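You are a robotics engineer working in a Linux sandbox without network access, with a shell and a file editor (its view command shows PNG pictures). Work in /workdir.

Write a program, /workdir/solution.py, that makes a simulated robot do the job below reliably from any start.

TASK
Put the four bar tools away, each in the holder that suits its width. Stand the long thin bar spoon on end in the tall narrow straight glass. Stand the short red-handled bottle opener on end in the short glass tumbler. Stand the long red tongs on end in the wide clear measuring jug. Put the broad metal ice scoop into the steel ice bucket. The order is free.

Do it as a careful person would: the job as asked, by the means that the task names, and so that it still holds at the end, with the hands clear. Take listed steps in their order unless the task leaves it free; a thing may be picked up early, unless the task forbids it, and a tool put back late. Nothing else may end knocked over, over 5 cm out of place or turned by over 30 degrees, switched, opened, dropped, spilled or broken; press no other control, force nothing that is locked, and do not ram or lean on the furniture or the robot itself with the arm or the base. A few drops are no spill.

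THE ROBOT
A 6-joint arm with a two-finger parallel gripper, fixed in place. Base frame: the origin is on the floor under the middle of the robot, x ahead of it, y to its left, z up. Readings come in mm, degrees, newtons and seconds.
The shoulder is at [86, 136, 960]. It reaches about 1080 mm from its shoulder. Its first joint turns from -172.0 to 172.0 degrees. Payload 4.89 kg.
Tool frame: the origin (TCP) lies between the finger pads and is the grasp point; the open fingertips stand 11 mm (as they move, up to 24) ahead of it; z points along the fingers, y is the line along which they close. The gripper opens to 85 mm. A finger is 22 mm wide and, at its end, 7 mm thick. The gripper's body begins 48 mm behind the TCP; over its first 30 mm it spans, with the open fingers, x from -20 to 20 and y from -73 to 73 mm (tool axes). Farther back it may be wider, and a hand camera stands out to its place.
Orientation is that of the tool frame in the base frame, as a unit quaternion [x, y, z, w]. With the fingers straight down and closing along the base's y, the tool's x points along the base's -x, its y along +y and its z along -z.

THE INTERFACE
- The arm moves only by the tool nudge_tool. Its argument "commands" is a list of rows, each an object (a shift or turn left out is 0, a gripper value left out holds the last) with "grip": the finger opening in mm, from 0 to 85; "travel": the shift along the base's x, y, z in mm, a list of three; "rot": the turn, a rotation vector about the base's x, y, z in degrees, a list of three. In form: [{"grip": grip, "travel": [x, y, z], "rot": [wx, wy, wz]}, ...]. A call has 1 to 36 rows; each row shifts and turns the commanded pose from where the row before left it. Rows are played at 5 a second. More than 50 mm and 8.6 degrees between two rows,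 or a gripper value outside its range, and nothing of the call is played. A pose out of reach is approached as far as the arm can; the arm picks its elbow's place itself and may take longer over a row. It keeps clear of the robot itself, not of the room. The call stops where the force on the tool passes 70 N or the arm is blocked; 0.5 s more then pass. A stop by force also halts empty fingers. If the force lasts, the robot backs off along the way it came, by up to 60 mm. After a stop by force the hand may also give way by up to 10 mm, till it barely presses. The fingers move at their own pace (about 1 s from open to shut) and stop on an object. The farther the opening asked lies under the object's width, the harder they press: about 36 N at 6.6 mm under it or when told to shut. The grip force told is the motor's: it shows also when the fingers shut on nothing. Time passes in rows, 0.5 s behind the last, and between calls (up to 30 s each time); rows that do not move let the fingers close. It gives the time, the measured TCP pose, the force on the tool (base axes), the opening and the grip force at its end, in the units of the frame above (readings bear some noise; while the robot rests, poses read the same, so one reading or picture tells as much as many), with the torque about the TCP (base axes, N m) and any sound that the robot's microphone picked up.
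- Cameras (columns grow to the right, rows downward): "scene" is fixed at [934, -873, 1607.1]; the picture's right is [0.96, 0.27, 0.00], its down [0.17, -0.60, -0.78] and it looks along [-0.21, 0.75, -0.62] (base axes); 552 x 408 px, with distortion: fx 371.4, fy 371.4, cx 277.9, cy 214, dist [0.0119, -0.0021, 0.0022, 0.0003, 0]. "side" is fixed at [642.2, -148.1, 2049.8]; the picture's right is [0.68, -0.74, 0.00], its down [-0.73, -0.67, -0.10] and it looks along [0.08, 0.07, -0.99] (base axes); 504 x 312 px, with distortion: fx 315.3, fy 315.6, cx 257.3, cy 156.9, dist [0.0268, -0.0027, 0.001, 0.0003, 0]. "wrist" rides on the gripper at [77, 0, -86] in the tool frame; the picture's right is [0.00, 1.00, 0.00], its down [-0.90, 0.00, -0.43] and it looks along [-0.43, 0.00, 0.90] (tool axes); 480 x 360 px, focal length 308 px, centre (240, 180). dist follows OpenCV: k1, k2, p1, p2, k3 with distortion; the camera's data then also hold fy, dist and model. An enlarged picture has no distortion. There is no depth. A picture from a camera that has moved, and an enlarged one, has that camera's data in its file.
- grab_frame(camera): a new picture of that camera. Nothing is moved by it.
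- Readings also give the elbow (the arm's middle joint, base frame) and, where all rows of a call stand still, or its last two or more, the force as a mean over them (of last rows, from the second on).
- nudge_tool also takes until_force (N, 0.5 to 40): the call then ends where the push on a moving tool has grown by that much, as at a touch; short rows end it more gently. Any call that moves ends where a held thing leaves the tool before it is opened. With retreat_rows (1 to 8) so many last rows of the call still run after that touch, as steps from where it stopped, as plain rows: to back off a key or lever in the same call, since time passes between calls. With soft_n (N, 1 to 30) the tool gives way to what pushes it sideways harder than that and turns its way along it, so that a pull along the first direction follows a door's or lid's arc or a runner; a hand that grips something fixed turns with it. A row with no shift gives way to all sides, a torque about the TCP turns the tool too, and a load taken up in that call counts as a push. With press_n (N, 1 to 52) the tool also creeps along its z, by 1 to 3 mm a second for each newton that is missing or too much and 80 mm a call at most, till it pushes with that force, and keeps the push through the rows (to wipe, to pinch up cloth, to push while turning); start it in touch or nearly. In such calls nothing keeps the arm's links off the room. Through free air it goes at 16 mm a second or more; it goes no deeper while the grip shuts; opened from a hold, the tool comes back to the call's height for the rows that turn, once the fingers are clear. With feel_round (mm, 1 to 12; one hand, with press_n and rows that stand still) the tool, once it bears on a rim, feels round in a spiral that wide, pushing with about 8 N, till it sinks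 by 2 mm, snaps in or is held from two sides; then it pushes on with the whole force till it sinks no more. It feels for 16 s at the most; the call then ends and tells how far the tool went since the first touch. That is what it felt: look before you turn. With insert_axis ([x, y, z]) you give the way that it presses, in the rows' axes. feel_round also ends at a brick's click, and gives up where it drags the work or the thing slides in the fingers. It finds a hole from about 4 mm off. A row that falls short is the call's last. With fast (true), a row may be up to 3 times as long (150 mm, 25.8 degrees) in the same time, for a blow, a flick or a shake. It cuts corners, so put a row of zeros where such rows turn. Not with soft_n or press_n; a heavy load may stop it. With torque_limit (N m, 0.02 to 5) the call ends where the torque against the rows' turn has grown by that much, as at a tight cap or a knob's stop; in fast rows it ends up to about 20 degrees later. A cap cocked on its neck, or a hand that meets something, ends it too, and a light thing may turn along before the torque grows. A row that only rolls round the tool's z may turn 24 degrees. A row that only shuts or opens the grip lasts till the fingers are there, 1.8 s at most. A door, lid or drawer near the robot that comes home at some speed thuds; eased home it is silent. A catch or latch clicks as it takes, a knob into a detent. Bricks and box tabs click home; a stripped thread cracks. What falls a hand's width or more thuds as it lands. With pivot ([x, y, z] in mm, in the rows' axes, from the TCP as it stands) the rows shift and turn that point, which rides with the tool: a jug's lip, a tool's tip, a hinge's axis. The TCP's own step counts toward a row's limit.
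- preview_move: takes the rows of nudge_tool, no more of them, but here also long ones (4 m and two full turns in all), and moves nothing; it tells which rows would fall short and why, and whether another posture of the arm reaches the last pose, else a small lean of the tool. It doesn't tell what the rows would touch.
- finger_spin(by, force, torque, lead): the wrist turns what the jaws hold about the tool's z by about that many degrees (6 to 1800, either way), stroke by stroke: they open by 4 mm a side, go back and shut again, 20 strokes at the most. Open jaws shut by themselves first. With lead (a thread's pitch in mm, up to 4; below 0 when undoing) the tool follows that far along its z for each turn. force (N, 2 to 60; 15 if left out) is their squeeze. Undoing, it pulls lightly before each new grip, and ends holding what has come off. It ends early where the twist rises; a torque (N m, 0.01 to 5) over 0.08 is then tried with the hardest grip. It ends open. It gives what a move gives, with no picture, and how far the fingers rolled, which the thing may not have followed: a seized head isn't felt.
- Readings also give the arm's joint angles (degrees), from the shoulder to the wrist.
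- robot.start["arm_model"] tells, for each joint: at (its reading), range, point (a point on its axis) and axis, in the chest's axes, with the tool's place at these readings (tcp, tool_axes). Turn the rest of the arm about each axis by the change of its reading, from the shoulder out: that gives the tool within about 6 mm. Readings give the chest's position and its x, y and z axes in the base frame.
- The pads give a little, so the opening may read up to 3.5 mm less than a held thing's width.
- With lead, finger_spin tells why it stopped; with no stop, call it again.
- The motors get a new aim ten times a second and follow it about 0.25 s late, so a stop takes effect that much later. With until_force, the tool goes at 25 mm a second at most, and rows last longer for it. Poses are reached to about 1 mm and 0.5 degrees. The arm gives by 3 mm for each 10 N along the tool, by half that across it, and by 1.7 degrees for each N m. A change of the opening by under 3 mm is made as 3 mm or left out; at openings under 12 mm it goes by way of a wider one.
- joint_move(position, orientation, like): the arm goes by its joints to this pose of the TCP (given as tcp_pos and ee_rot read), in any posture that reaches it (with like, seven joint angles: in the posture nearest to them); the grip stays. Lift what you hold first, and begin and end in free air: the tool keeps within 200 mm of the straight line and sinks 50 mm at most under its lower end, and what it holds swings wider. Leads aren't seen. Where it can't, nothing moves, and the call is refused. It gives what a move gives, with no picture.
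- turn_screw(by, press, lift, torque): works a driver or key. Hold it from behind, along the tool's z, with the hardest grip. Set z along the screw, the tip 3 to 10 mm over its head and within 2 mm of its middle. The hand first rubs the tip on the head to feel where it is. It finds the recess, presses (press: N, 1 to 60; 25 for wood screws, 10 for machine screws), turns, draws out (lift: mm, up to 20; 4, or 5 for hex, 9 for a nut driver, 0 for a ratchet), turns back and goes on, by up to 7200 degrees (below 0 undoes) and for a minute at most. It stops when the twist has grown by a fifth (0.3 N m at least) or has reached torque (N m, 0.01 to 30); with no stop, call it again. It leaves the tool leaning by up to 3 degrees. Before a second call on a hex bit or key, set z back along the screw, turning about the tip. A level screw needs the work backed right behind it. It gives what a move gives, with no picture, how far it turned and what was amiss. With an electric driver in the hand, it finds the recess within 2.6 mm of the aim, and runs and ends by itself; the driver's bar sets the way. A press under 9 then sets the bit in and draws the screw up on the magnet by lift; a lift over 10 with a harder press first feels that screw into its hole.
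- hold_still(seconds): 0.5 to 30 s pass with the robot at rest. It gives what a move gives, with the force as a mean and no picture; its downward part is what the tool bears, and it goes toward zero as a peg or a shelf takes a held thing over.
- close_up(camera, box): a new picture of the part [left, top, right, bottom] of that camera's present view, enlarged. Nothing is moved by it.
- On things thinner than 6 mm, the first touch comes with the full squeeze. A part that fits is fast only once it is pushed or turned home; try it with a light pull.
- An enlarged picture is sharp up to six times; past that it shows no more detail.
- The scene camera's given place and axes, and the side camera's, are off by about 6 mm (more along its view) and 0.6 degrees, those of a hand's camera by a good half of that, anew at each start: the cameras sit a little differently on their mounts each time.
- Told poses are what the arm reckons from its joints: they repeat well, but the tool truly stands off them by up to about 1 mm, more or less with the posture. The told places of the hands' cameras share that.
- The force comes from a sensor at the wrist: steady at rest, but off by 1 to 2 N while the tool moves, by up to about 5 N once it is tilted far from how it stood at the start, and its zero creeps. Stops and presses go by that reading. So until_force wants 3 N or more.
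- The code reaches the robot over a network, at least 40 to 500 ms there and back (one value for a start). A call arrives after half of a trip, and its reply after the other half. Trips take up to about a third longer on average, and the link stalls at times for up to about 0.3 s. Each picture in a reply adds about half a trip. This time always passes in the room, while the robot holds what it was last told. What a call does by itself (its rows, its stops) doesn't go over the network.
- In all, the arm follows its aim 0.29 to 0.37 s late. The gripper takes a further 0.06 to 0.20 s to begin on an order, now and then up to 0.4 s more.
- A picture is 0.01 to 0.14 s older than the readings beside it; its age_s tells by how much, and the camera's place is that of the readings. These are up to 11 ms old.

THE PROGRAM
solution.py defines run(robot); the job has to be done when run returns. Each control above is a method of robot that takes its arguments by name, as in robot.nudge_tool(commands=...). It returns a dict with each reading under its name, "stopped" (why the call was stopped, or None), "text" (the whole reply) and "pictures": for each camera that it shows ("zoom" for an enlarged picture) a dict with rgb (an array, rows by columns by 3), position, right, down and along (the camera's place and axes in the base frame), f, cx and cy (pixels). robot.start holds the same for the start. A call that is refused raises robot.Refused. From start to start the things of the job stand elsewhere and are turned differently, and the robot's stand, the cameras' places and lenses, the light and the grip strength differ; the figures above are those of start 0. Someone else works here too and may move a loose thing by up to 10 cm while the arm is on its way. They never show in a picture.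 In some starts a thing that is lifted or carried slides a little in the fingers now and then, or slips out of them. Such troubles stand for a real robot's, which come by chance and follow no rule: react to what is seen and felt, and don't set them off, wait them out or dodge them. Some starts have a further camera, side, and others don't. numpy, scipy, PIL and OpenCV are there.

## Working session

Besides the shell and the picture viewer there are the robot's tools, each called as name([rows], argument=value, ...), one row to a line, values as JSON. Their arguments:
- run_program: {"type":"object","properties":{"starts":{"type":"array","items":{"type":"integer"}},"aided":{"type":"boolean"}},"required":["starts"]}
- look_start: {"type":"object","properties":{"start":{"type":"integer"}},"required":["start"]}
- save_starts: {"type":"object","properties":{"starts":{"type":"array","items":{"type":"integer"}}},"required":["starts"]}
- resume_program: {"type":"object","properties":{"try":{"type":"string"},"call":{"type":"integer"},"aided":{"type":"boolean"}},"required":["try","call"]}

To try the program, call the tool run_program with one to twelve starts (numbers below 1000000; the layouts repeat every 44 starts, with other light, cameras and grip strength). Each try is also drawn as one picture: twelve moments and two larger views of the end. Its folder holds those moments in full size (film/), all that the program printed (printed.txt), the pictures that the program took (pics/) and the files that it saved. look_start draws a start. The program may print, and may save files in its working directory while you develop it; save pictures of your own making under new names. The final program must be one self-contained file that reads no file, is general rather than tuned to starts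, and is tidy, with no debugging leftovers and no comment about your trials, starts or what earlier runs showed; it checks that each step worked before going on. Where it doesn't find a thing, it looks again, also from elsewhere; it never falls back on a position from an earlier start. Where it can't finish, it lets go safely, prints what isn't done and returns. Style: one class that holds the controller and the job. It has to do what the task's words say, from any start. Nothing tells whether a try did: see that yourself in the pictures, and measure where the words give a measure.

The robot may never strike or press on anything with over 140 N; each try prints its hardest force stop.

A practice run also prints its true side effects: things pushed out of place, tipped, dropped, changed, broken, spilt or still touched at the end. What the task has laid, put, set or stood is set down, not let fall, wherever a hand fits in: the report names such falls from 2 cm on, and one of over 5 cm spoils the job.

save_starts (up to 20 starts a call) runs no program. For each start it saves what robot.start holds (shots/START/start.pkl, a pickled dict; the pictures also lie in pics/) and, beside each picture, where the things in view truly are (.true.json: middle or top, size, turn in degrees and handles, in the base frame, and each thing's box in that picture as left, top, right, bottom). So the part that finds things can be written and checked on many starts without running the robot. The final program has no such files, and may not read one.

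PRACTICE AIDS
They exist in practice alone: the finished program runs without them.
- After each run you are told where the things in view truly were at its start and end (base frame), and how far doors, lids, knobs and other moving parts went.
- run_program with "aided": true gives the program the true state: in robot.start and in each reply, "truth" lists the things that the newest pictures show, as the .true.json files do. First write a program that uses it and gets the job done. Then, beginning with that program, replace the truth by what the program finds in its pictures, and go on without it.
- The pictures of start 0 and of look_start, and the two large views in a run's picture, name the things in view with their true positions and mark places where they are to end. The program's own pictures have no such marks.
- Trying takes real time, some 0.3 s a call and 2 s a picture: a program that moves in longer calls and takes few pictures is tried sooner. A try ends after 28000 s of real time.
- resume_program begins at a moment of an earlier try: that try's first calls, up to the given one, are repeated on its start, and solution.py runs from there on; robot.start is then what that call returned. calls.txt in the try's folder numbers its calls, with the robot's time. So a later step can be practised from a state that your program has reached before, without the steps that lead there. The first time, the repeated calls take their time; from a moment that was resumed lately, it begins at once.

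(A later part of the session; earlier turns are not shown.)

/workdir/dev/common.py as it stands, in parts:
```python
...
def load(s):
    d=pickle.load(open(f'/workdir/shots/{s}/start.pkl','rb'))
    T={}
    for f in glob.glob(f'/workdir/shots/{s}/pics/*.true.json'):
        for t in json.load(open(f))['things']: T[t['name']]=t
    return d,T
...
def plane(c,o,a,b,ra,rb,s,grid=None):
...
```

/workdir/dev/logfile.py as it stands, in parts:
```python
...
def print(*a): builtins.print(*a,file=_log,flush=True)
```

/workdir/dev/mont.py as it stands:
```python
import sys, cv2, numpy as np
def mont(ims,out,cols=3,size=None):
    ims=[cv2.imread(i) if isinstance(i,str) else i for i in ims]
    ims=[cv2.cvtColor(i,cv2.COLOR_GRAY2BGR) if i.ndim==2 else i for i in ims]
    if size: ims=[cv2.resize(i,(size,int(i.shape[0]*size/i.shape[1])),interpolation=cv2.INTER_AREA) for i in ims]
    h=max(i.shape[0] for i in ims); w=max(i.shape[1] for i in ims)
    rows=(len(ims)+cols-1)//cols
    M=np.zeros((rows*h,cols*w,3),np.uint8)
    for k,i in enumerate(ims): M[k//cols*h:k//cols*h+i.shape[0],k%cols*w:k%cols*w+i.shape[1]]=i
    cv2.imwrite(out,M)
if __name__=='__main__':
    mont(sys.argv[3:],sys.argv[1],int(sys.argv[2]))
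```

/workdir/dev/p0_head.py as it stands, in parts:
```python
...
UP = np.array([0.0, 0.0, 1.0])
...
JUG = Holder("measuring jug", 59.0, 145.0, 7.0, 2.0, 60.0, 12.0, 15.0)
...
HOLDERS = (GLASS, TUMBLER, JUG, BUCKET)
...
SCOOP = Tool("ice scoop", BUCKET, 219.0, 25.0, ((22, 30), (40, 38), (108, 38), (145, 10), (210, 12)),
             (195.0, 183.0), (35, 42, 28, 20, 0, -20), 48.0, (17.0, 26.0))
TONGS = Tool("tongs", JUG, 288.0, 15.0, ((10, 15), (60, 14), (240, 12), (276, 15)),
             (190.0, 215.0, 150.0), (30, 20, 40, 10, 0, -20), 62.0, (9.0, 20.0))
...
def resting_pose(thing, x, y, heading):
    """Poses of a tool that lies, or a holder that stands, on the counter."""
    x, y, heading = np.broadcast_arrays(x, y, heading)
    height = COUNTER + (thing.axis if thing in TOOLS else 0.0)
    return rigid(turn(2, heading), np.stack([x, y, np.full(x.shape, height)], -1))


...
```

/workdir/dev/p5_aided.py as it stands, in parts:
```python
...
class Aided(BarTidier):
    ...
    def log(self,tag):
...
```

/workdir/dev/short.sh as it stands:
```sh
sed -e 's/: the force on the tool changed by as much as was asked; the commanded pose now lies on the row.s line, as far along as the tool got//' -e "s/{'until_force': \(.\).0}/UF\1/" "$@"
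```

```bash
cd /workdir/runs; cat > ../dev/sum.sh <<'E'
for d in "$@"; do echo "## $d"; grep -E '^==|Setback|Not done|in hand' $d/log.txt | sed -e 's/   in hand: pitch//; s/shift//; s/  */ /g' | grep -vE '^ ?-?[01]\.[0-9] \[ ?-?[012]\. 0\. -?[012]\.\]' | tr '\n' ';' | cut -c1-900; echo; done
E
sh ../dev/sum.sh 008* 009*
```

```text
## 008_start10
== bottle opener u 121.0 z 18.1 a 30.0 U;Setback: the bottle opener slipped out of the fingers.;== bottle opener u 120.0 z 17.7 a 30.0 U;== ice scoop u 184.0 z 3.8 a 20.0 U;== ice scoop u 196.0 z 3.3 a 42.0 U;== tongs u 192.0 z 13.2 a 10.0 U;== bar spoon u 225.0 z 20.5 a 0.0 U; -0.7 [3. 0. 1.];

## 008_start23
== bottle opener u 121.0 z 18.6 a 30.0 L;== ice scoop u 197.0 z 3.7 a 42.0 L;== tongs u 195.0 z 14.8 a 30.0 U; -7.3 [ 2. 0. -0.]; -8.7 [ 3. 0. -1.]; -7.1 [1. 0. 0.];== bar spoon u 130.0 z 20.9 a -0.0 U;== bar spoon u 225.0 z 20.9 a -0.0 U; -3.0 [2. 0. 1.]; -3.8 [ 2. 0. -0.]; -3.4 [2. 0. 0.];

## 009_start1
== bottle opener u 121.0 z 18.7 a 30.0 U;== ice scoop u 195.0 z 4.0 a 42.0 U;== tongs u 194.0 z 14.6 a 30.0 U;== bar spoon u 226.0 z 20.9 a -0.0 U;

## 009_start11
== bottle opener u 116.0 z 17.6 a 10.0 U;== ice scoop u 197.0 z 3.7 a 35.0 L;== tongs u 195.0 z 14.1 a 30.0 U;== bar spoon u 224.0 z 20.7 a 0.0 U;

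## 009_start12
== bottle opener u 121.0 z 18.5 a 30.0 U;== ice scoop u 195.0 z 3.0 a 42.0 U;== tongs u 195.0 z 14.0 a 30.0 U; -34.4 [12. 0. -0.]; -34.5 [12. 0. -0.]; -34.8 [13. 0. -1.];Setback: the tongs is not seen in the measuring jug.;== tongs u 195.0 z 15.8 a 30.0 U;Setback: the fingers missed the tongs.;== tongs u 194.0 z 8.8 a 30.0 U;== tongs u 195.0 z 9.1 a 30.0 U;Setback: the fingers missed the tongs.;== tongs u 194.0 z 8.4 a 30.0 U;== tongs u 193.0 z 9.0 a 30.0 U;Setback: the fingers missed the tongs.;== bar spoon u 225.0 z 20.6 a -0.0 U;== bar spoon u 225.0 z 20.7 a -0.0 U;Setback: the bar spoon slipped out of the fingers.;== bar spoon u 226.0 z 20.8 a 0.0 U; -1.7 [3. 0. 2.]; -2.8 [3. 0. 1.]; -2.0 [2. 0. 2.];Not done: the tongs is not in the measuring jug.;

## 009_start13
== bottle opener u 121.0 z 18.3 a 30.0 U;== ice scoop u 184.0 z 4.6 a 28.0 L;== tongs u 195.0 z 14.2 a 30.0 U;== bar spoon u 224.0 z 20.8 a 0.0 U;

## 009_start15
== bottle opener u 123.0 z 16.9 a 40.0 U;== ice scoop u 195.0 z 2.4 a 42.0 L; 2.3 [1. 0. 1.];== tongs u 191.0 z 12.9 a 10.0 L;== bar spoon u 225.0 z 20.2 a 0.0 U;Setback: the bar spoon slipped out of the fingers.;== bar spoon u 225.0 z 20.3 a -0.0 U;

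## 009_start18
== bottle opener u 109.0 z 18.5 a -20.0 L;== bottle opener u 122.0 z 18.2 a 30.0 U;== ice scoop u 196.0 z 3.3 a 42.0 U;== tongs u 192.0 z 13.3 a 10.0 L;== bar spoon u 226.0 z 20.8 a 0.0 U;

## 009_start2
== bottle opener u 121.0 z 17.3 a 30.0 L; 4.2 [ 3. 0. -4.]; 3.1 [ 4. 0. -4.]; 2.5 [ 4. 0. -4.];== ice scoop u 196.0 z 3.1 a 42.0 L;== tongs u 195.0 z 13.3 a 30.0 U; 3.2 [ 0. 0. -0.]; 6.5 [ 4. 0. -2.];== bar spoon u 225.0 z 19.8 a 0.0 U;Setback: the bar spoon slipped out of the fingers.;== bar spoon u 225.0 z 19.9 a -0.0 U;

## 009_start3
== bottle opener u 114.0 z 16.0 a 0.0 U;== bottle opener u 121.0 z 17.8 a 30.0 U;== ice scoop u 195.0 z 3.5 a 42.0 U;== tongs u 195.0 z 13.9 a 30.0 U;== bar spoon u 226.0 z 20.5 a 0.0 U; -2.5 [2. 0. 2.]; -2.3 [1. 0. 2.]; -3.7 [1. 0. 0.];

## 009_start4
== bottle opener u 121.0 z 18.6 a 30.0 U;== bottle opener u 86.0 z 18.0 a -20.0 U;== bottle opener u 121.0 z 18.6 a 30.0 U; 2.5 [-1. 0. 1.];== ice scoop u 195.0 z 4.4 a 35.0 L;== tongs u 195.0 z 13.8 a 30.0 U;== bar spoon u 225.0 z 20.6 a -0.0 U;

## 009_start6
== bottle opener u 114.0 z 15.7 a 0.0 U;== bottle opener u 121.0 z 18.5 a 30.0 L;Setback: the bottle opener slipped out of the fingers.;== bottle opener u 121.0 z 18.1 a 30.0 L; -2.2 [1. 0. 1.];== ice scoop u 196.0 z 3.3 a 42.0 U;Setback: the ice scoop slipped out of the fingers.;== ice scoop u 195.0 z 3.1 a 42.0 U;== tongs u 194.0 z 13.4 a 30.0 U;Setback: the tongs slipped out of the fingers.;== tongs u 195.0 z 13.7 a 30.0 U;== bar spoon u 225.0 z 20.2 a 0.0 U;

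## 009_start7
== ice scoop u 196.0 z 3.5 a 42.0 U;== tongs u 191.0 z 12.7 a 10.0 L;Setback: the tongs slipped out of the fingers.;== bar spoon u 240.0 z 20.2 a 0.0 U; -4.6 [4. 0. 3.]; -4.6 [4. 0. 3.]; -6.1 [4. 0. 1.];== bottle opener u 120.0 z 17.8 a 30.0 L;== bottle opener u 120.0 z 17.4 a 30.0 L;== tongs u 147.0 z 13.9 a -20.0 L;Setback: the fingers missed the tongs.;== tongs u 147.0 z 13.3 a -20.0 L;Setback: the fingers missed the tongs.;== tongs u 146.0 z 13.3 a -20.0 L;Setback: the fingers missed the tongs.;== tongs u 187.0 z 12.8 a -20.0 U;Setback: the fingers missed the tongs.;== tongs u 187.0 z 13.4 a -20.0 U;Setback: the fingers missed the tongs.;Setback: there is no room to take the tongs.;Not done: the tongs is not in the measuring jug.;

## 009_start9
== bottle opener u 120.0 z 18.4 a 30.0 L;== ice scoop u 196.0 z 4.0 a 35.0 L;== tongs u 195.0 z 13.9 a 30.0 U;== bar spoon u 205.0 z 20.2 a 0.0 U;
```

```bash
cd /workdir/runs; grep -v 'look ' 009_start12/log.txt | awk '/== tongs/{f=1} f' | grep -v 'g85' | sed -e 's/the force on the tool changed by as much/UF/; s/  */ /g' | cut -c1-210 | head -48
```

```text
== tongs u 195.0 z 14.0 a 30.0 U
144.6 3r p[657. -65. 880.] F[-1.5, 3.2, 4.4] g13.4 MOVED tongs [11. 14. 0.] to [611.0, -24.0, 865.0] yaw 141.0->133.0 tilt 0
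146.3 5r p[657. -65. 924.] F[-1.1, 3.1, -0.7] g13.4 | c [134. 2. -6.] h [167. 14. -1.] tilt 7
150.9 18r p[ 777. -29. 1213.] F[-1.9, -2.3, -2.1] g14.1 | c [141. 2. -25.] h [169. 12. -6.] tilt 136
 in hand: pitch -34.4 shift [12. 0. -0.]
153.4 6r 5.0 p[ 785. -30. 1220.] F[-1.8, -0.8, -1.8] g14.1 | c [133. 2. -0.] h [166. 13. -0.] tilt 102
156.4 11r 4.0 p[ 785. -30. 1170.] F[-0.6, -0.8, -1.6] g14.1 | c [133. 2. 0.] h [166. 13. 0.] tilt 102
 in hand: pitch -34.5 shift [12. 0. -0.]
161.8 21r 4.0 p[ 785. -30. 1067.] F[-1.0, -0.7, -1.6] g14.1 | c [132. 3. 1.] h [166. 13. 1.] tilt 102
 in hand: pitch -34.8 shift [13. 0. -1.]
165.3 21r 3.0 p[ 785. -30. 1055.] F[-0.5, -0.5, -0.1] g14.1 stopped in row 12: the force on the tool | c [133. 3. -1.] h [167. 13. -1.] tilt 102
167.5 3r p[ 786. -30. 1055.] F[-0.8, -0.9, -1.7] g62.1 MOVED tongs [ -4. -17. -1.] to [798.0, -45.0, 989.0] yaw 32.0->-1.0 tilt 101
171.0 14r p[ 721. -30. 1169.] F[-0.5, -0.8, -2.5] g62.1 MOVED tongs [-54. 1. 118.] to [744.0, -44.0, 1107.0] yaw -1.0->1.0 tilt 106 MOVED measuring jug [-23. 0. 0.] to [821.0, -35.0, 922.0] yaw -17.0->-16.0 til
Setback: the tongs is not seen in the measuring jug.
172.7 3r p[ 721. -30. 1169.] F[-0.5, -0.9, -2.3] g62.1 
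173.6 1r p[ 721. -30. 1169.] F[-0.5, -0.7, -2.5] g62.1 
175.4 3r p[ 722. -30. 1170.] F[-0.3, -0.3, -2.7] g84.8 
179.1 14r p[ 444. 268. 1340.] F[0.6, 0.1, -0.6] g84.8 MOVED tongs [-272. 284. -246.] to [472.0, 240.0, 862.0] yaw 1.0->-34.0 tilt 177 MOVED measuring jug [-9. 4. 0.] to [812.0, -31.0, 922.0] yaw -16.0->-14.0 ti
182.2 9r p[ 529. 41. 1340.] F[0.4, 1.5, -0.2] g84.8 
185.1 9r p[ 486. -199. 1341.] F[-0.8, 2.3, 0.0] g84.8 
188.0 9r p[ 329. -385. 1340.] F[-0.4, 1.7, 0.4] g84.8 
190.1 5r p[ 340. -485. 1350.] F[-0.2, 0.3, -0.4] g84.8 
192.8 8r p[ 513. -329. 1350.] F[-0.8, 0.1, 0.2] g84.8 
195.4 8r p[ 608. -117. 1350.] F[0.0, 0.3, -0.5] g84.8 
198.1 8r p[ 608. 116. 1350.] F[-1.0, 0.1, -0.2] g84.8 
200.8 8r p[ 513. 329. 1350.] F[-0.1, 1.0, -0.2] g84.8 
203.2 7r p[ 690. 306. 1350.] F[-1.1, 1.3, -0.4] g84.8 
205.9 8r p[ 754. 97. 1351.] F[-1.2, 0.7, 0.0] g84.8 
208.6 8r p[ 749. -122. 1350.] F[-0.9, 0.1, -0.3] g84.8 
211.3 8r p[ 678. -329. 1350.] F[-0.1, -0.6, -1.0] g84.8 
213.9 8r p[ 546. -503. 1350.] F[0.4, -2.1, -1.3] g84.8 
LYING {'name': 'tongs', 'centre': [472.0, 240.0, 861.0], 'size': [269.0, 45.0, 30.0], 'yaw': -34.0, 'tilt': 177, 'foot_top_z': [839.0, 883.0], 'handles': [[454.0, 270.0, 859.0]]}
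LYING {'name': 'bar spoon', 'centre': [681.0, -370.0, 854.0], 'size': [290.0, 24.0, 7.0], 'yaw': 132.0, 'tilt': 0, 'foot_top_z': [850.0, 857.0], 'handles': [[710.0, -402.0, 853.0]]}
216.0 3r p[ 546. -503. 1350.] F[0.3, -1.6, -1.1] g62.1 
222.8 29r p[403. 270. 977.] F[0.4, -2.0, -1.2] g62.1 
227.8 19r 5.0 p[412. 262. 884.] F[0.2, -2.0, -0.6] g62.1 
230.3 18r 4.0 p[412. 262. 878.] F[-0.8, -1.9, 0.3] g62.1 stopped in row 9: the force on the tool 
233.2 11r p[400. 270. 979.] F[0.1, -1.2, -1.6] g62.1 
235.2 3r p[401. 272. 976.] F[-0.1, -1.4, -1.7] g62.1 
240.0 19r 5.0 p[413. 264. 883.] F[0.0, -1.1, -0.6] g62.1 
243.6 18r 4.0 p[412. 263. 874.] F[-0.4, -1.8, -0.1] g62.1 stopped in row 15: the force on the tool MOVED tongs [-5. -1. 1.] to [466.0, 239.0, 862.0] yaw -35.0->-39.0 tilt 157
244.6 1r p[412. 263. 881.] F[0.1, -1.5, -1.4] g62.1 MOVED tongs [ 4. 0. -1.] to [470.0, 239.0, 861.0] yaw -39.0->-37.0 tilt 177
== tongs u 195.0 z 15.8 a 30.0 U
247.2 3r p[413. 263. 881.] F[1.1, -2.2, -0.1] g3.8 MOVED tongs [-5. -6. -1.] to [465.0, 233.0, 860.0] yaw -37.0->-28.0 tilt 175
249.4 3r p[412. 263. 881.] F[0.6, -1.7, -1.7] g61.4 MOVED tongs [1. 9. 0.] to [466.0, 242.0, 860.0] yaw -28.0->-36.0 tilt 174
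Setback: the fingers missed the tongs.
250.7 3r p[412. 263. 881.] F[0.2, -1.8, -1.6] g61.4 
253.3 9r p[412. 262. 970.] F[0.1, -1.4, -2.1] g61.4 
```

```bash
cd /workdir/dev; cat >> common.py <<'E'
def events(d):
    out=[]
    with open(f'/workdir/runs/{d}/data.pkl','rb') as f:
        while True:
            try: e=pickle.load(f)
            except EOFError: break
            out.append(e)
    return out
def dec(s): return dict(s,rgb=cv2.imdecode(s['rgb'],1))
def tile(ims,cols,path='/workdir/view/a.png',w=None):
    if w: ims=[cv2.resize(i,(w,int(i.shape[0]*w/i.shape[1])),interpolation=cv2.INTER_AREA) for i in ims]
    H=max(i.shape[0] for i in ims); W=max(i.shape[1] for i in ims)
    ims=[cv2.copyMakeBorder(np.ascontiguousarray(i),0,H-i.shape[0],0,W-i.shape[1],0) for i in ims]
    ims+=[0*ims[0]]*(-len(ims)%cols)
    cv2.imwrite(path,np.vstack([np.hstack(ims[k:k+cols]) for k in range(0,len(ims),cols)])[...,::-1])
E
cat > t.py <<'E'
from common import *
E=[e for e in events('009_start12') if e['tool']=='tongs']
print([(e['tag'],e['t']) for e in E])
ims=[dec(s)['rgb'] for e in (E[1],E[4],E[5]) for s in e['shots'] if s['camera']!='side']
tile(ims[0::2]+ims[1::2],3,w=420)
E
python3 t.py
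```

```text
[('pre', 132.4), ('landed', 142.1), ('held', 150.9), ('held', 156.4), ('held', 161.8), ('after', 171.0), ('pre', 222.8), ('pre', 233.2), ('pre', 235.2), ('landed', 244.6), ('pre', 304.7), ('landed', 314.6), ('pre', 318.0), ('pre', 319.9), ('landed', 330.3), ('pre', 390.3), ('landed', 400.6), ('pre', 403.9), ('pre', 405.9), ('landed', 416.3)]
```

View /workdir/view/a.png

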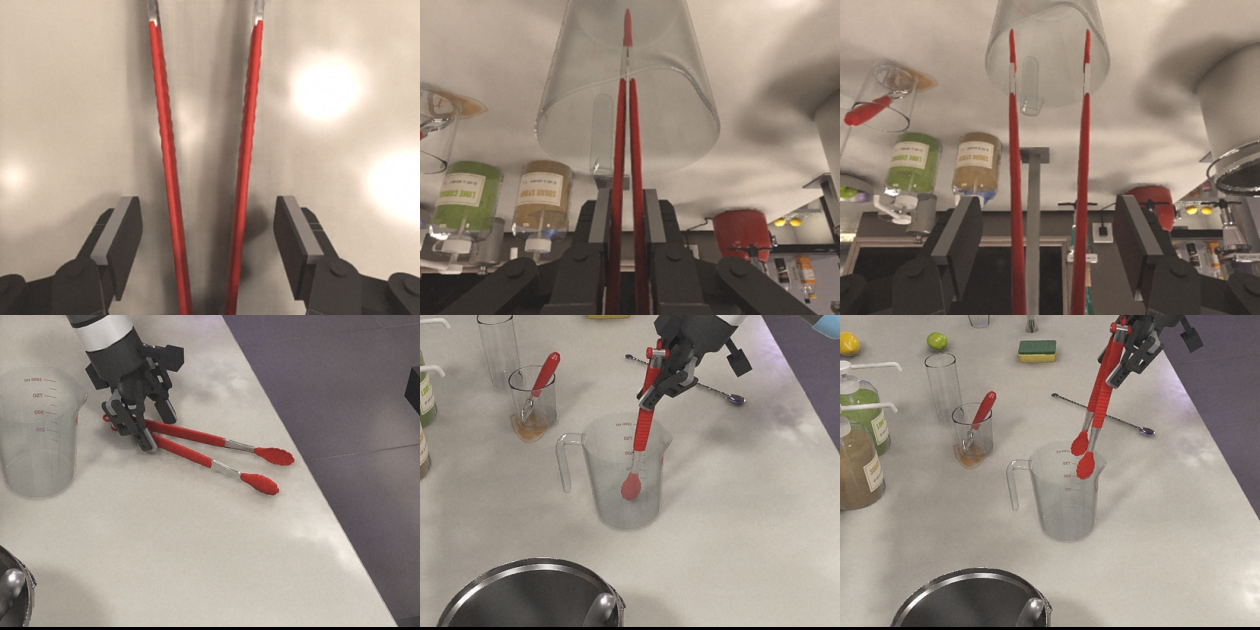

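```bash
cd /workdir/runs; for d in 008_start10 009_start12 009_start15 009_start2 009_start6 009_start7; do echo "## $d"; grep -v 'look ' $d/log.txt | grep -B2 -A1 'slipped out' | sed -e 's/the force on the tool changed by as much/UF/; s/  */ /g; s/F\[[^]]*\]//; s/stopped in //' | cut -c1-200 | grep -v '^--'; grep -E "LYING" $d/log.txt | tail -n +5 | grep -v "tilt': 0" | cut -c1-150 | head -4; done
```

```text
## 008_start10
58.5 5r p[618. 40. 924.]  g23.2 | c [70. 0. 0.] h [101. -0. 0.] tilt 0
60.5 16r p[ 665. -78. 1009.]  g0.0 row 6: the held thing left th MOVED bottle opener [ 22. -60. -44.] to [657.0, 28.0, 862.0] yaw 71.0->90.0 tilt 0
Setback: the bottle opener slipped out of the fingers.
62.2 3r p[ 665. -79. 1009.]  g30.0 
## 009_start12
496.6 3r p[ 795. -402. 874.]  g3.8 
498.3 5r p[ 795. -401. 919.]  g0.0 row 5: the held thing left th
Setback: the bar spoon slipped out of the fingers.
500.0 3r p[ 795. -401. 919.]  g30.1 
LYING {'name': 'tongs', 'centre': [472.0, 240.0, 861.0], 'size': [269.0, 45.0, 30.0], 'yaw': -34.0, 'tilt': 177, 'foot_top_z': [839.0, 883.0], 'handle
LYING {'name': 'tongs', 'centre': [466.0, 242.0, 860.0], 'size': [269.0, 45.0, 30.0], 'yaw': -36.0, 'tilt': 174, 'foot_top_z': [833.0, 887.0], 'handle
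LYING {'name': 'tongs', 'centre': [458.0, 246.0, 859.0], 'size': [269.0, 45.0, 30.0], 'yaw': -42.0, 'tilt': 172, 'foot_top_z': [829.0, 889.0], 'handle
LYING {'name': 'tongs', 'centre': [416.0, 221.0, 15.0], 'size': [269.0, 45.0, 30.0], 'yaw': -88.0, 'tilt': 180, 'foot_top_z': [0.0, 30.0], 'handles': 
## 009_start15
195.0 3r p[ 434. -303. 874.]  g4.4 
196.6 5r p[ 434. -302. 918.]  g0.0 row 5: the held thing left th
Setback: the bar spoon slipped out of the fingers.
198.5 3r p[ 434. -302. 918.]  g30.0 
LYING {'name': 'bar spoon', 'centre': [488.0, -245.0, 854.0], 'size': [290.0, 24.0, 7.0], 'yaw': 46.0, 'tilt': 11, 'foot_top_z': [848.0, 859.0], 'hand
## 009_start2
196.7 5r p[ 638. -304. 918.]  g3.9 | c [145. -2. 0.] h [188. -1. -1.] tilt 0
198.3 21r p[ 617. -321. 972.]  g0.0 row 5: the held thing left th MOVED bar spoon [ -6. -5. -44.] to [568.0, -357.0, 854.0] yaw -144.0->-145.0 tilt 0
Setback: the bar spoon slipped out of the fingers.
200.4 3r p[ 617. -321. 972.]  g30.0 
## 009_start6
98.5 3r p[ 471. -471. 880.]  g23.2 
100.5 5r p[ 471. -471. 924.]  g0.0 row 5: the held thing left th MOVED bottle opener [ 4. -4. -1.] to [519.0, -450.0, 861.0] yaw 30.0->31.0 tilt 18
Setback: the bottle opener slipped out of the fingers.
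102.8 3r p[ 471. -471. 924.]  g30.0 
241.2 5r p[ 333. -146. 923.]  g20.5 | c [116. -5. -49.] h [182. -1. -45.] tilt 1
244.7 24r p[ 336. -146. 923.]  g0.0 row 1: the held thing left th
Setback: the ice scoop slipped out of the fingers.
246.8 3r p[ 336. -146. 923.]  g30.0 
391.6 5r p[ 474. -329. 924.]  g13.5 | c [134. 3. -0.] h [167. 13. -0.] tilt 0
393.3 28r p[ 486. -327. 931.]  g0.0 row 3: the held thing left th MOVED tongs [ -4. 12. -44.] to [530.0, -304.0, 865.0] yaw 7.0->14.0 tilt 0
Setback: the tongs slipped out of the fingers.
395.4 3r p[ 486. -327. 930.]  g30.0 
LYING {'name': 'bottle opener', 'centre': [519.0, -450.0, 861.0], 'size': [140.0, 41.0, 23.0], 'yaw': 31.0, 'tilt': 18, 'foot_top_z': [844.0, 879.0], 
LYING {'name': 'bar spoon', 'centre': [419.0, -795.0, 854.0], 'size': [290.0, 24.0, 7.0], 'yaw': 1.0, 'tilt': 11, 'foot_top_z': [848.0, 859.0], 'handl
LYING {'name': 'bar spoon', 'centre': [419.0, -795.0, 854.0], 'size': [290.0, 24.0, 7.0], 'yaw': 1.0, 'tilt': 11, 'foot_top_z': [848.0, 859.0], 'handl
LYING {'name': 'bar spoon', 'centre': [419.0, -795.0, 854.0], 'size': [290.0, 24.0, 7.0], 'yaw': 1.0, 'tilt': 11, 'foot_top_z': [848.0, 859.0], 'handl
## 009_start7
111.6 5r p[ 464. -128. 923.]  g13.6 | c [134. 4. -3.] h [168. 14. -4.] tilt 1
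115.4 25r p[ 611. -174. 1055.]  g0.0 row 14: the held thing left t MOVED bottle opener [-11. -7. 1.] to [520.0, -324.0, 863.0] yaw -66.0->-67.0 tilt 30 MOVED tongs [ 98. -162. -6.] to [614.0, -312.0, 
Setback: the tongs slipped out of the fingers.
117.3 3r p[ 611. -174. 1055.]  g29.9 
LYING {'name': 'bottle opener', 'centre': [520.0, -324.0, 863.0], 'size': [140.0, 41.0, 23.0], 'yaw': -67.0, 'tilt': 30, 'foot_top_z': [840.0, 885.0],
LYING {'name': 'tongs', 'centre': [614.0, -312.0, 900.0], 'size': [269.0, 45.0, 30.0], 'yaw': 5.0, 'tilt': 120, 'foot_top_z': [870.0, 929.0], 'handles
LYING {'name': 'bar spoon', 'centre': [532.0, -462.0, 854.0], 'size': [290.0, 24.0, 7.0], 'yaw': 0.0, 'tilt': 11, 'foot_top_z': [848.0, 860.0], 'handl
LYING {'name': 'tongs', 'centre': [832.0, -323.0, 865.0], 'size': [269.0, 45.0, 30.0], 'yaw': 96.0, 'tilt': 180, 'foot_top_z': [850.0, 880.0], 'handle
```

```bash
cd /workdir/dev; cat > t.py <<'E'
from common import *
E=events('009_start7'); e=[x for x in E if x['tag']=='survey'][1]
ims=[dec(s)['rgb'] for s in e['shots']]
tile(ims,4,w=400)
E
python3 t.py
```

```text
(no output)
```

View /workdir/view/a.png

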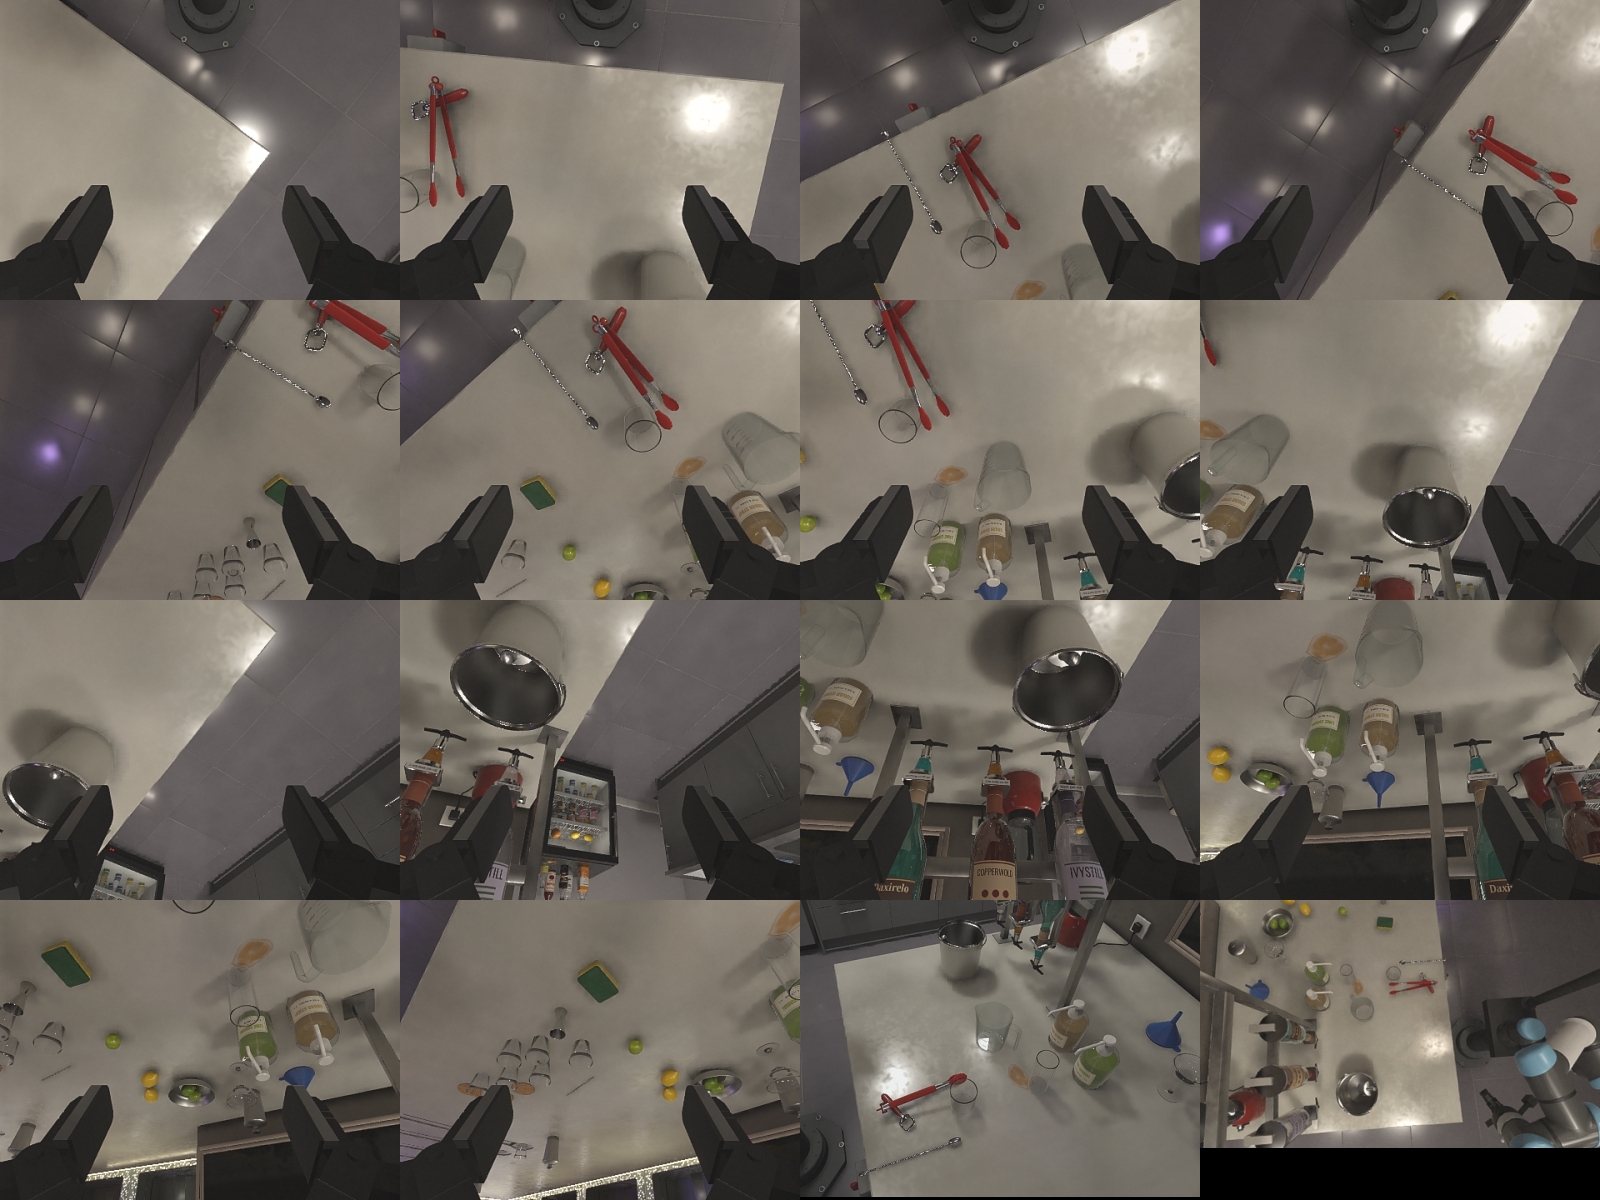

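```bash
cd /workdir/dev; cat > truthutil.py <<'E'
def true_pose(thing,t):
    a=np.radians(t['yaw']); d=np.array([np.cos(a),np.sin(a)]); c=np.array(t['centre'][:2]); e=np.array([d[1],-d[0]])
    if thing in HOLDERS: return resting_pose(thing,*(c-(15*d if thing is JUG else 0)),a)
    if thing is SCOOP: return resting_pose(thing,*(c-109*d),a)
    tip={'bar spoon':c+145*d,'bottle opener':c+70*d,'tongs':c+134*d+14.5*e*np.cos(np.radians(t['tilt']))}[thing.name]
    return resting_pose(thing,*tip,a+np.pi)
E
cat > t.py <<'E'
from common import *
exec(open('p0_head.py').read()+open('truthutil.py').read())
import os
best={}
for d in sorted(os.listdir('../runs')):
    if not os.path.exists(f'../runs/{d}/data.pkl'): continue
    for e in events(d):
        if e['tag']=='pre' and e['tool'] in('ice scoop','tongs'):
            t=SCOOP if e['tool']=='ice scoop' else TONGS
            if e['truth'][t.name]['tilt']>30: continue
            P=true_pose(t,e['truth'][t.name])
            for s in e['shots']:
                ray=P[:3,3]+100*P[:3,0]-s['position']; r=np.linalg.norm(ray); ray/=r
                if s['camera']=='scene': best.setdefault((t.name,'side'),[]).append((abs(ray@P[:3,1]),d,s,P))
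                else: best.setdefault((t.name,'top'),[]).append((abs(ray@P[:3,2]),d,s,P))
ims=[]
for n in('ice scoop','tongs'):
    L=sorted(best[n,'side'],key=lambda x:-x[0])[:2]
    for q,d,s,P in L:
        y=-np.sign((P[:3,3]-s['position'])@P[:3,1])*(37 if n=='ice scoop' else 22)
        print(n,q,d,y); ims.append(plane(dec(s),P[:3,3]+y*P[:3,1],P[:3,0],-P[:3,2],(-20,300),(-80,40),2.2,20)[...,::-1])
    L=sorted(best[n,'top'],key=lambda x:-x[0])[:2]
    for q,d,s,P in L:
        print(n,q,d); ims.append(plane(dec(s),P[:3,3]+(10 if n=='ice scoop' else 0)*UP,P[:3,0],P[:3,1],(-20,300),(-60,60),2.2,20)[...,::-1])
tile(ims,2)
E
python3 t.py
```

```text
ice scoop 0.7575218577180841 009_start4 37.0
ice scoop 0.7172596478257943 009_start18 37.0
ice scoop 0.9716540322918782 008_start10
ice scoop 0.8804864425990359 009_start6
tongs 0.7074214134581377 009_start12 22.0
tongs 0.6836526677049782 009_start13 -22.0
tongs 0.9864786841894891 008_start10
tongs 0.9357951157986458 009_start12
```

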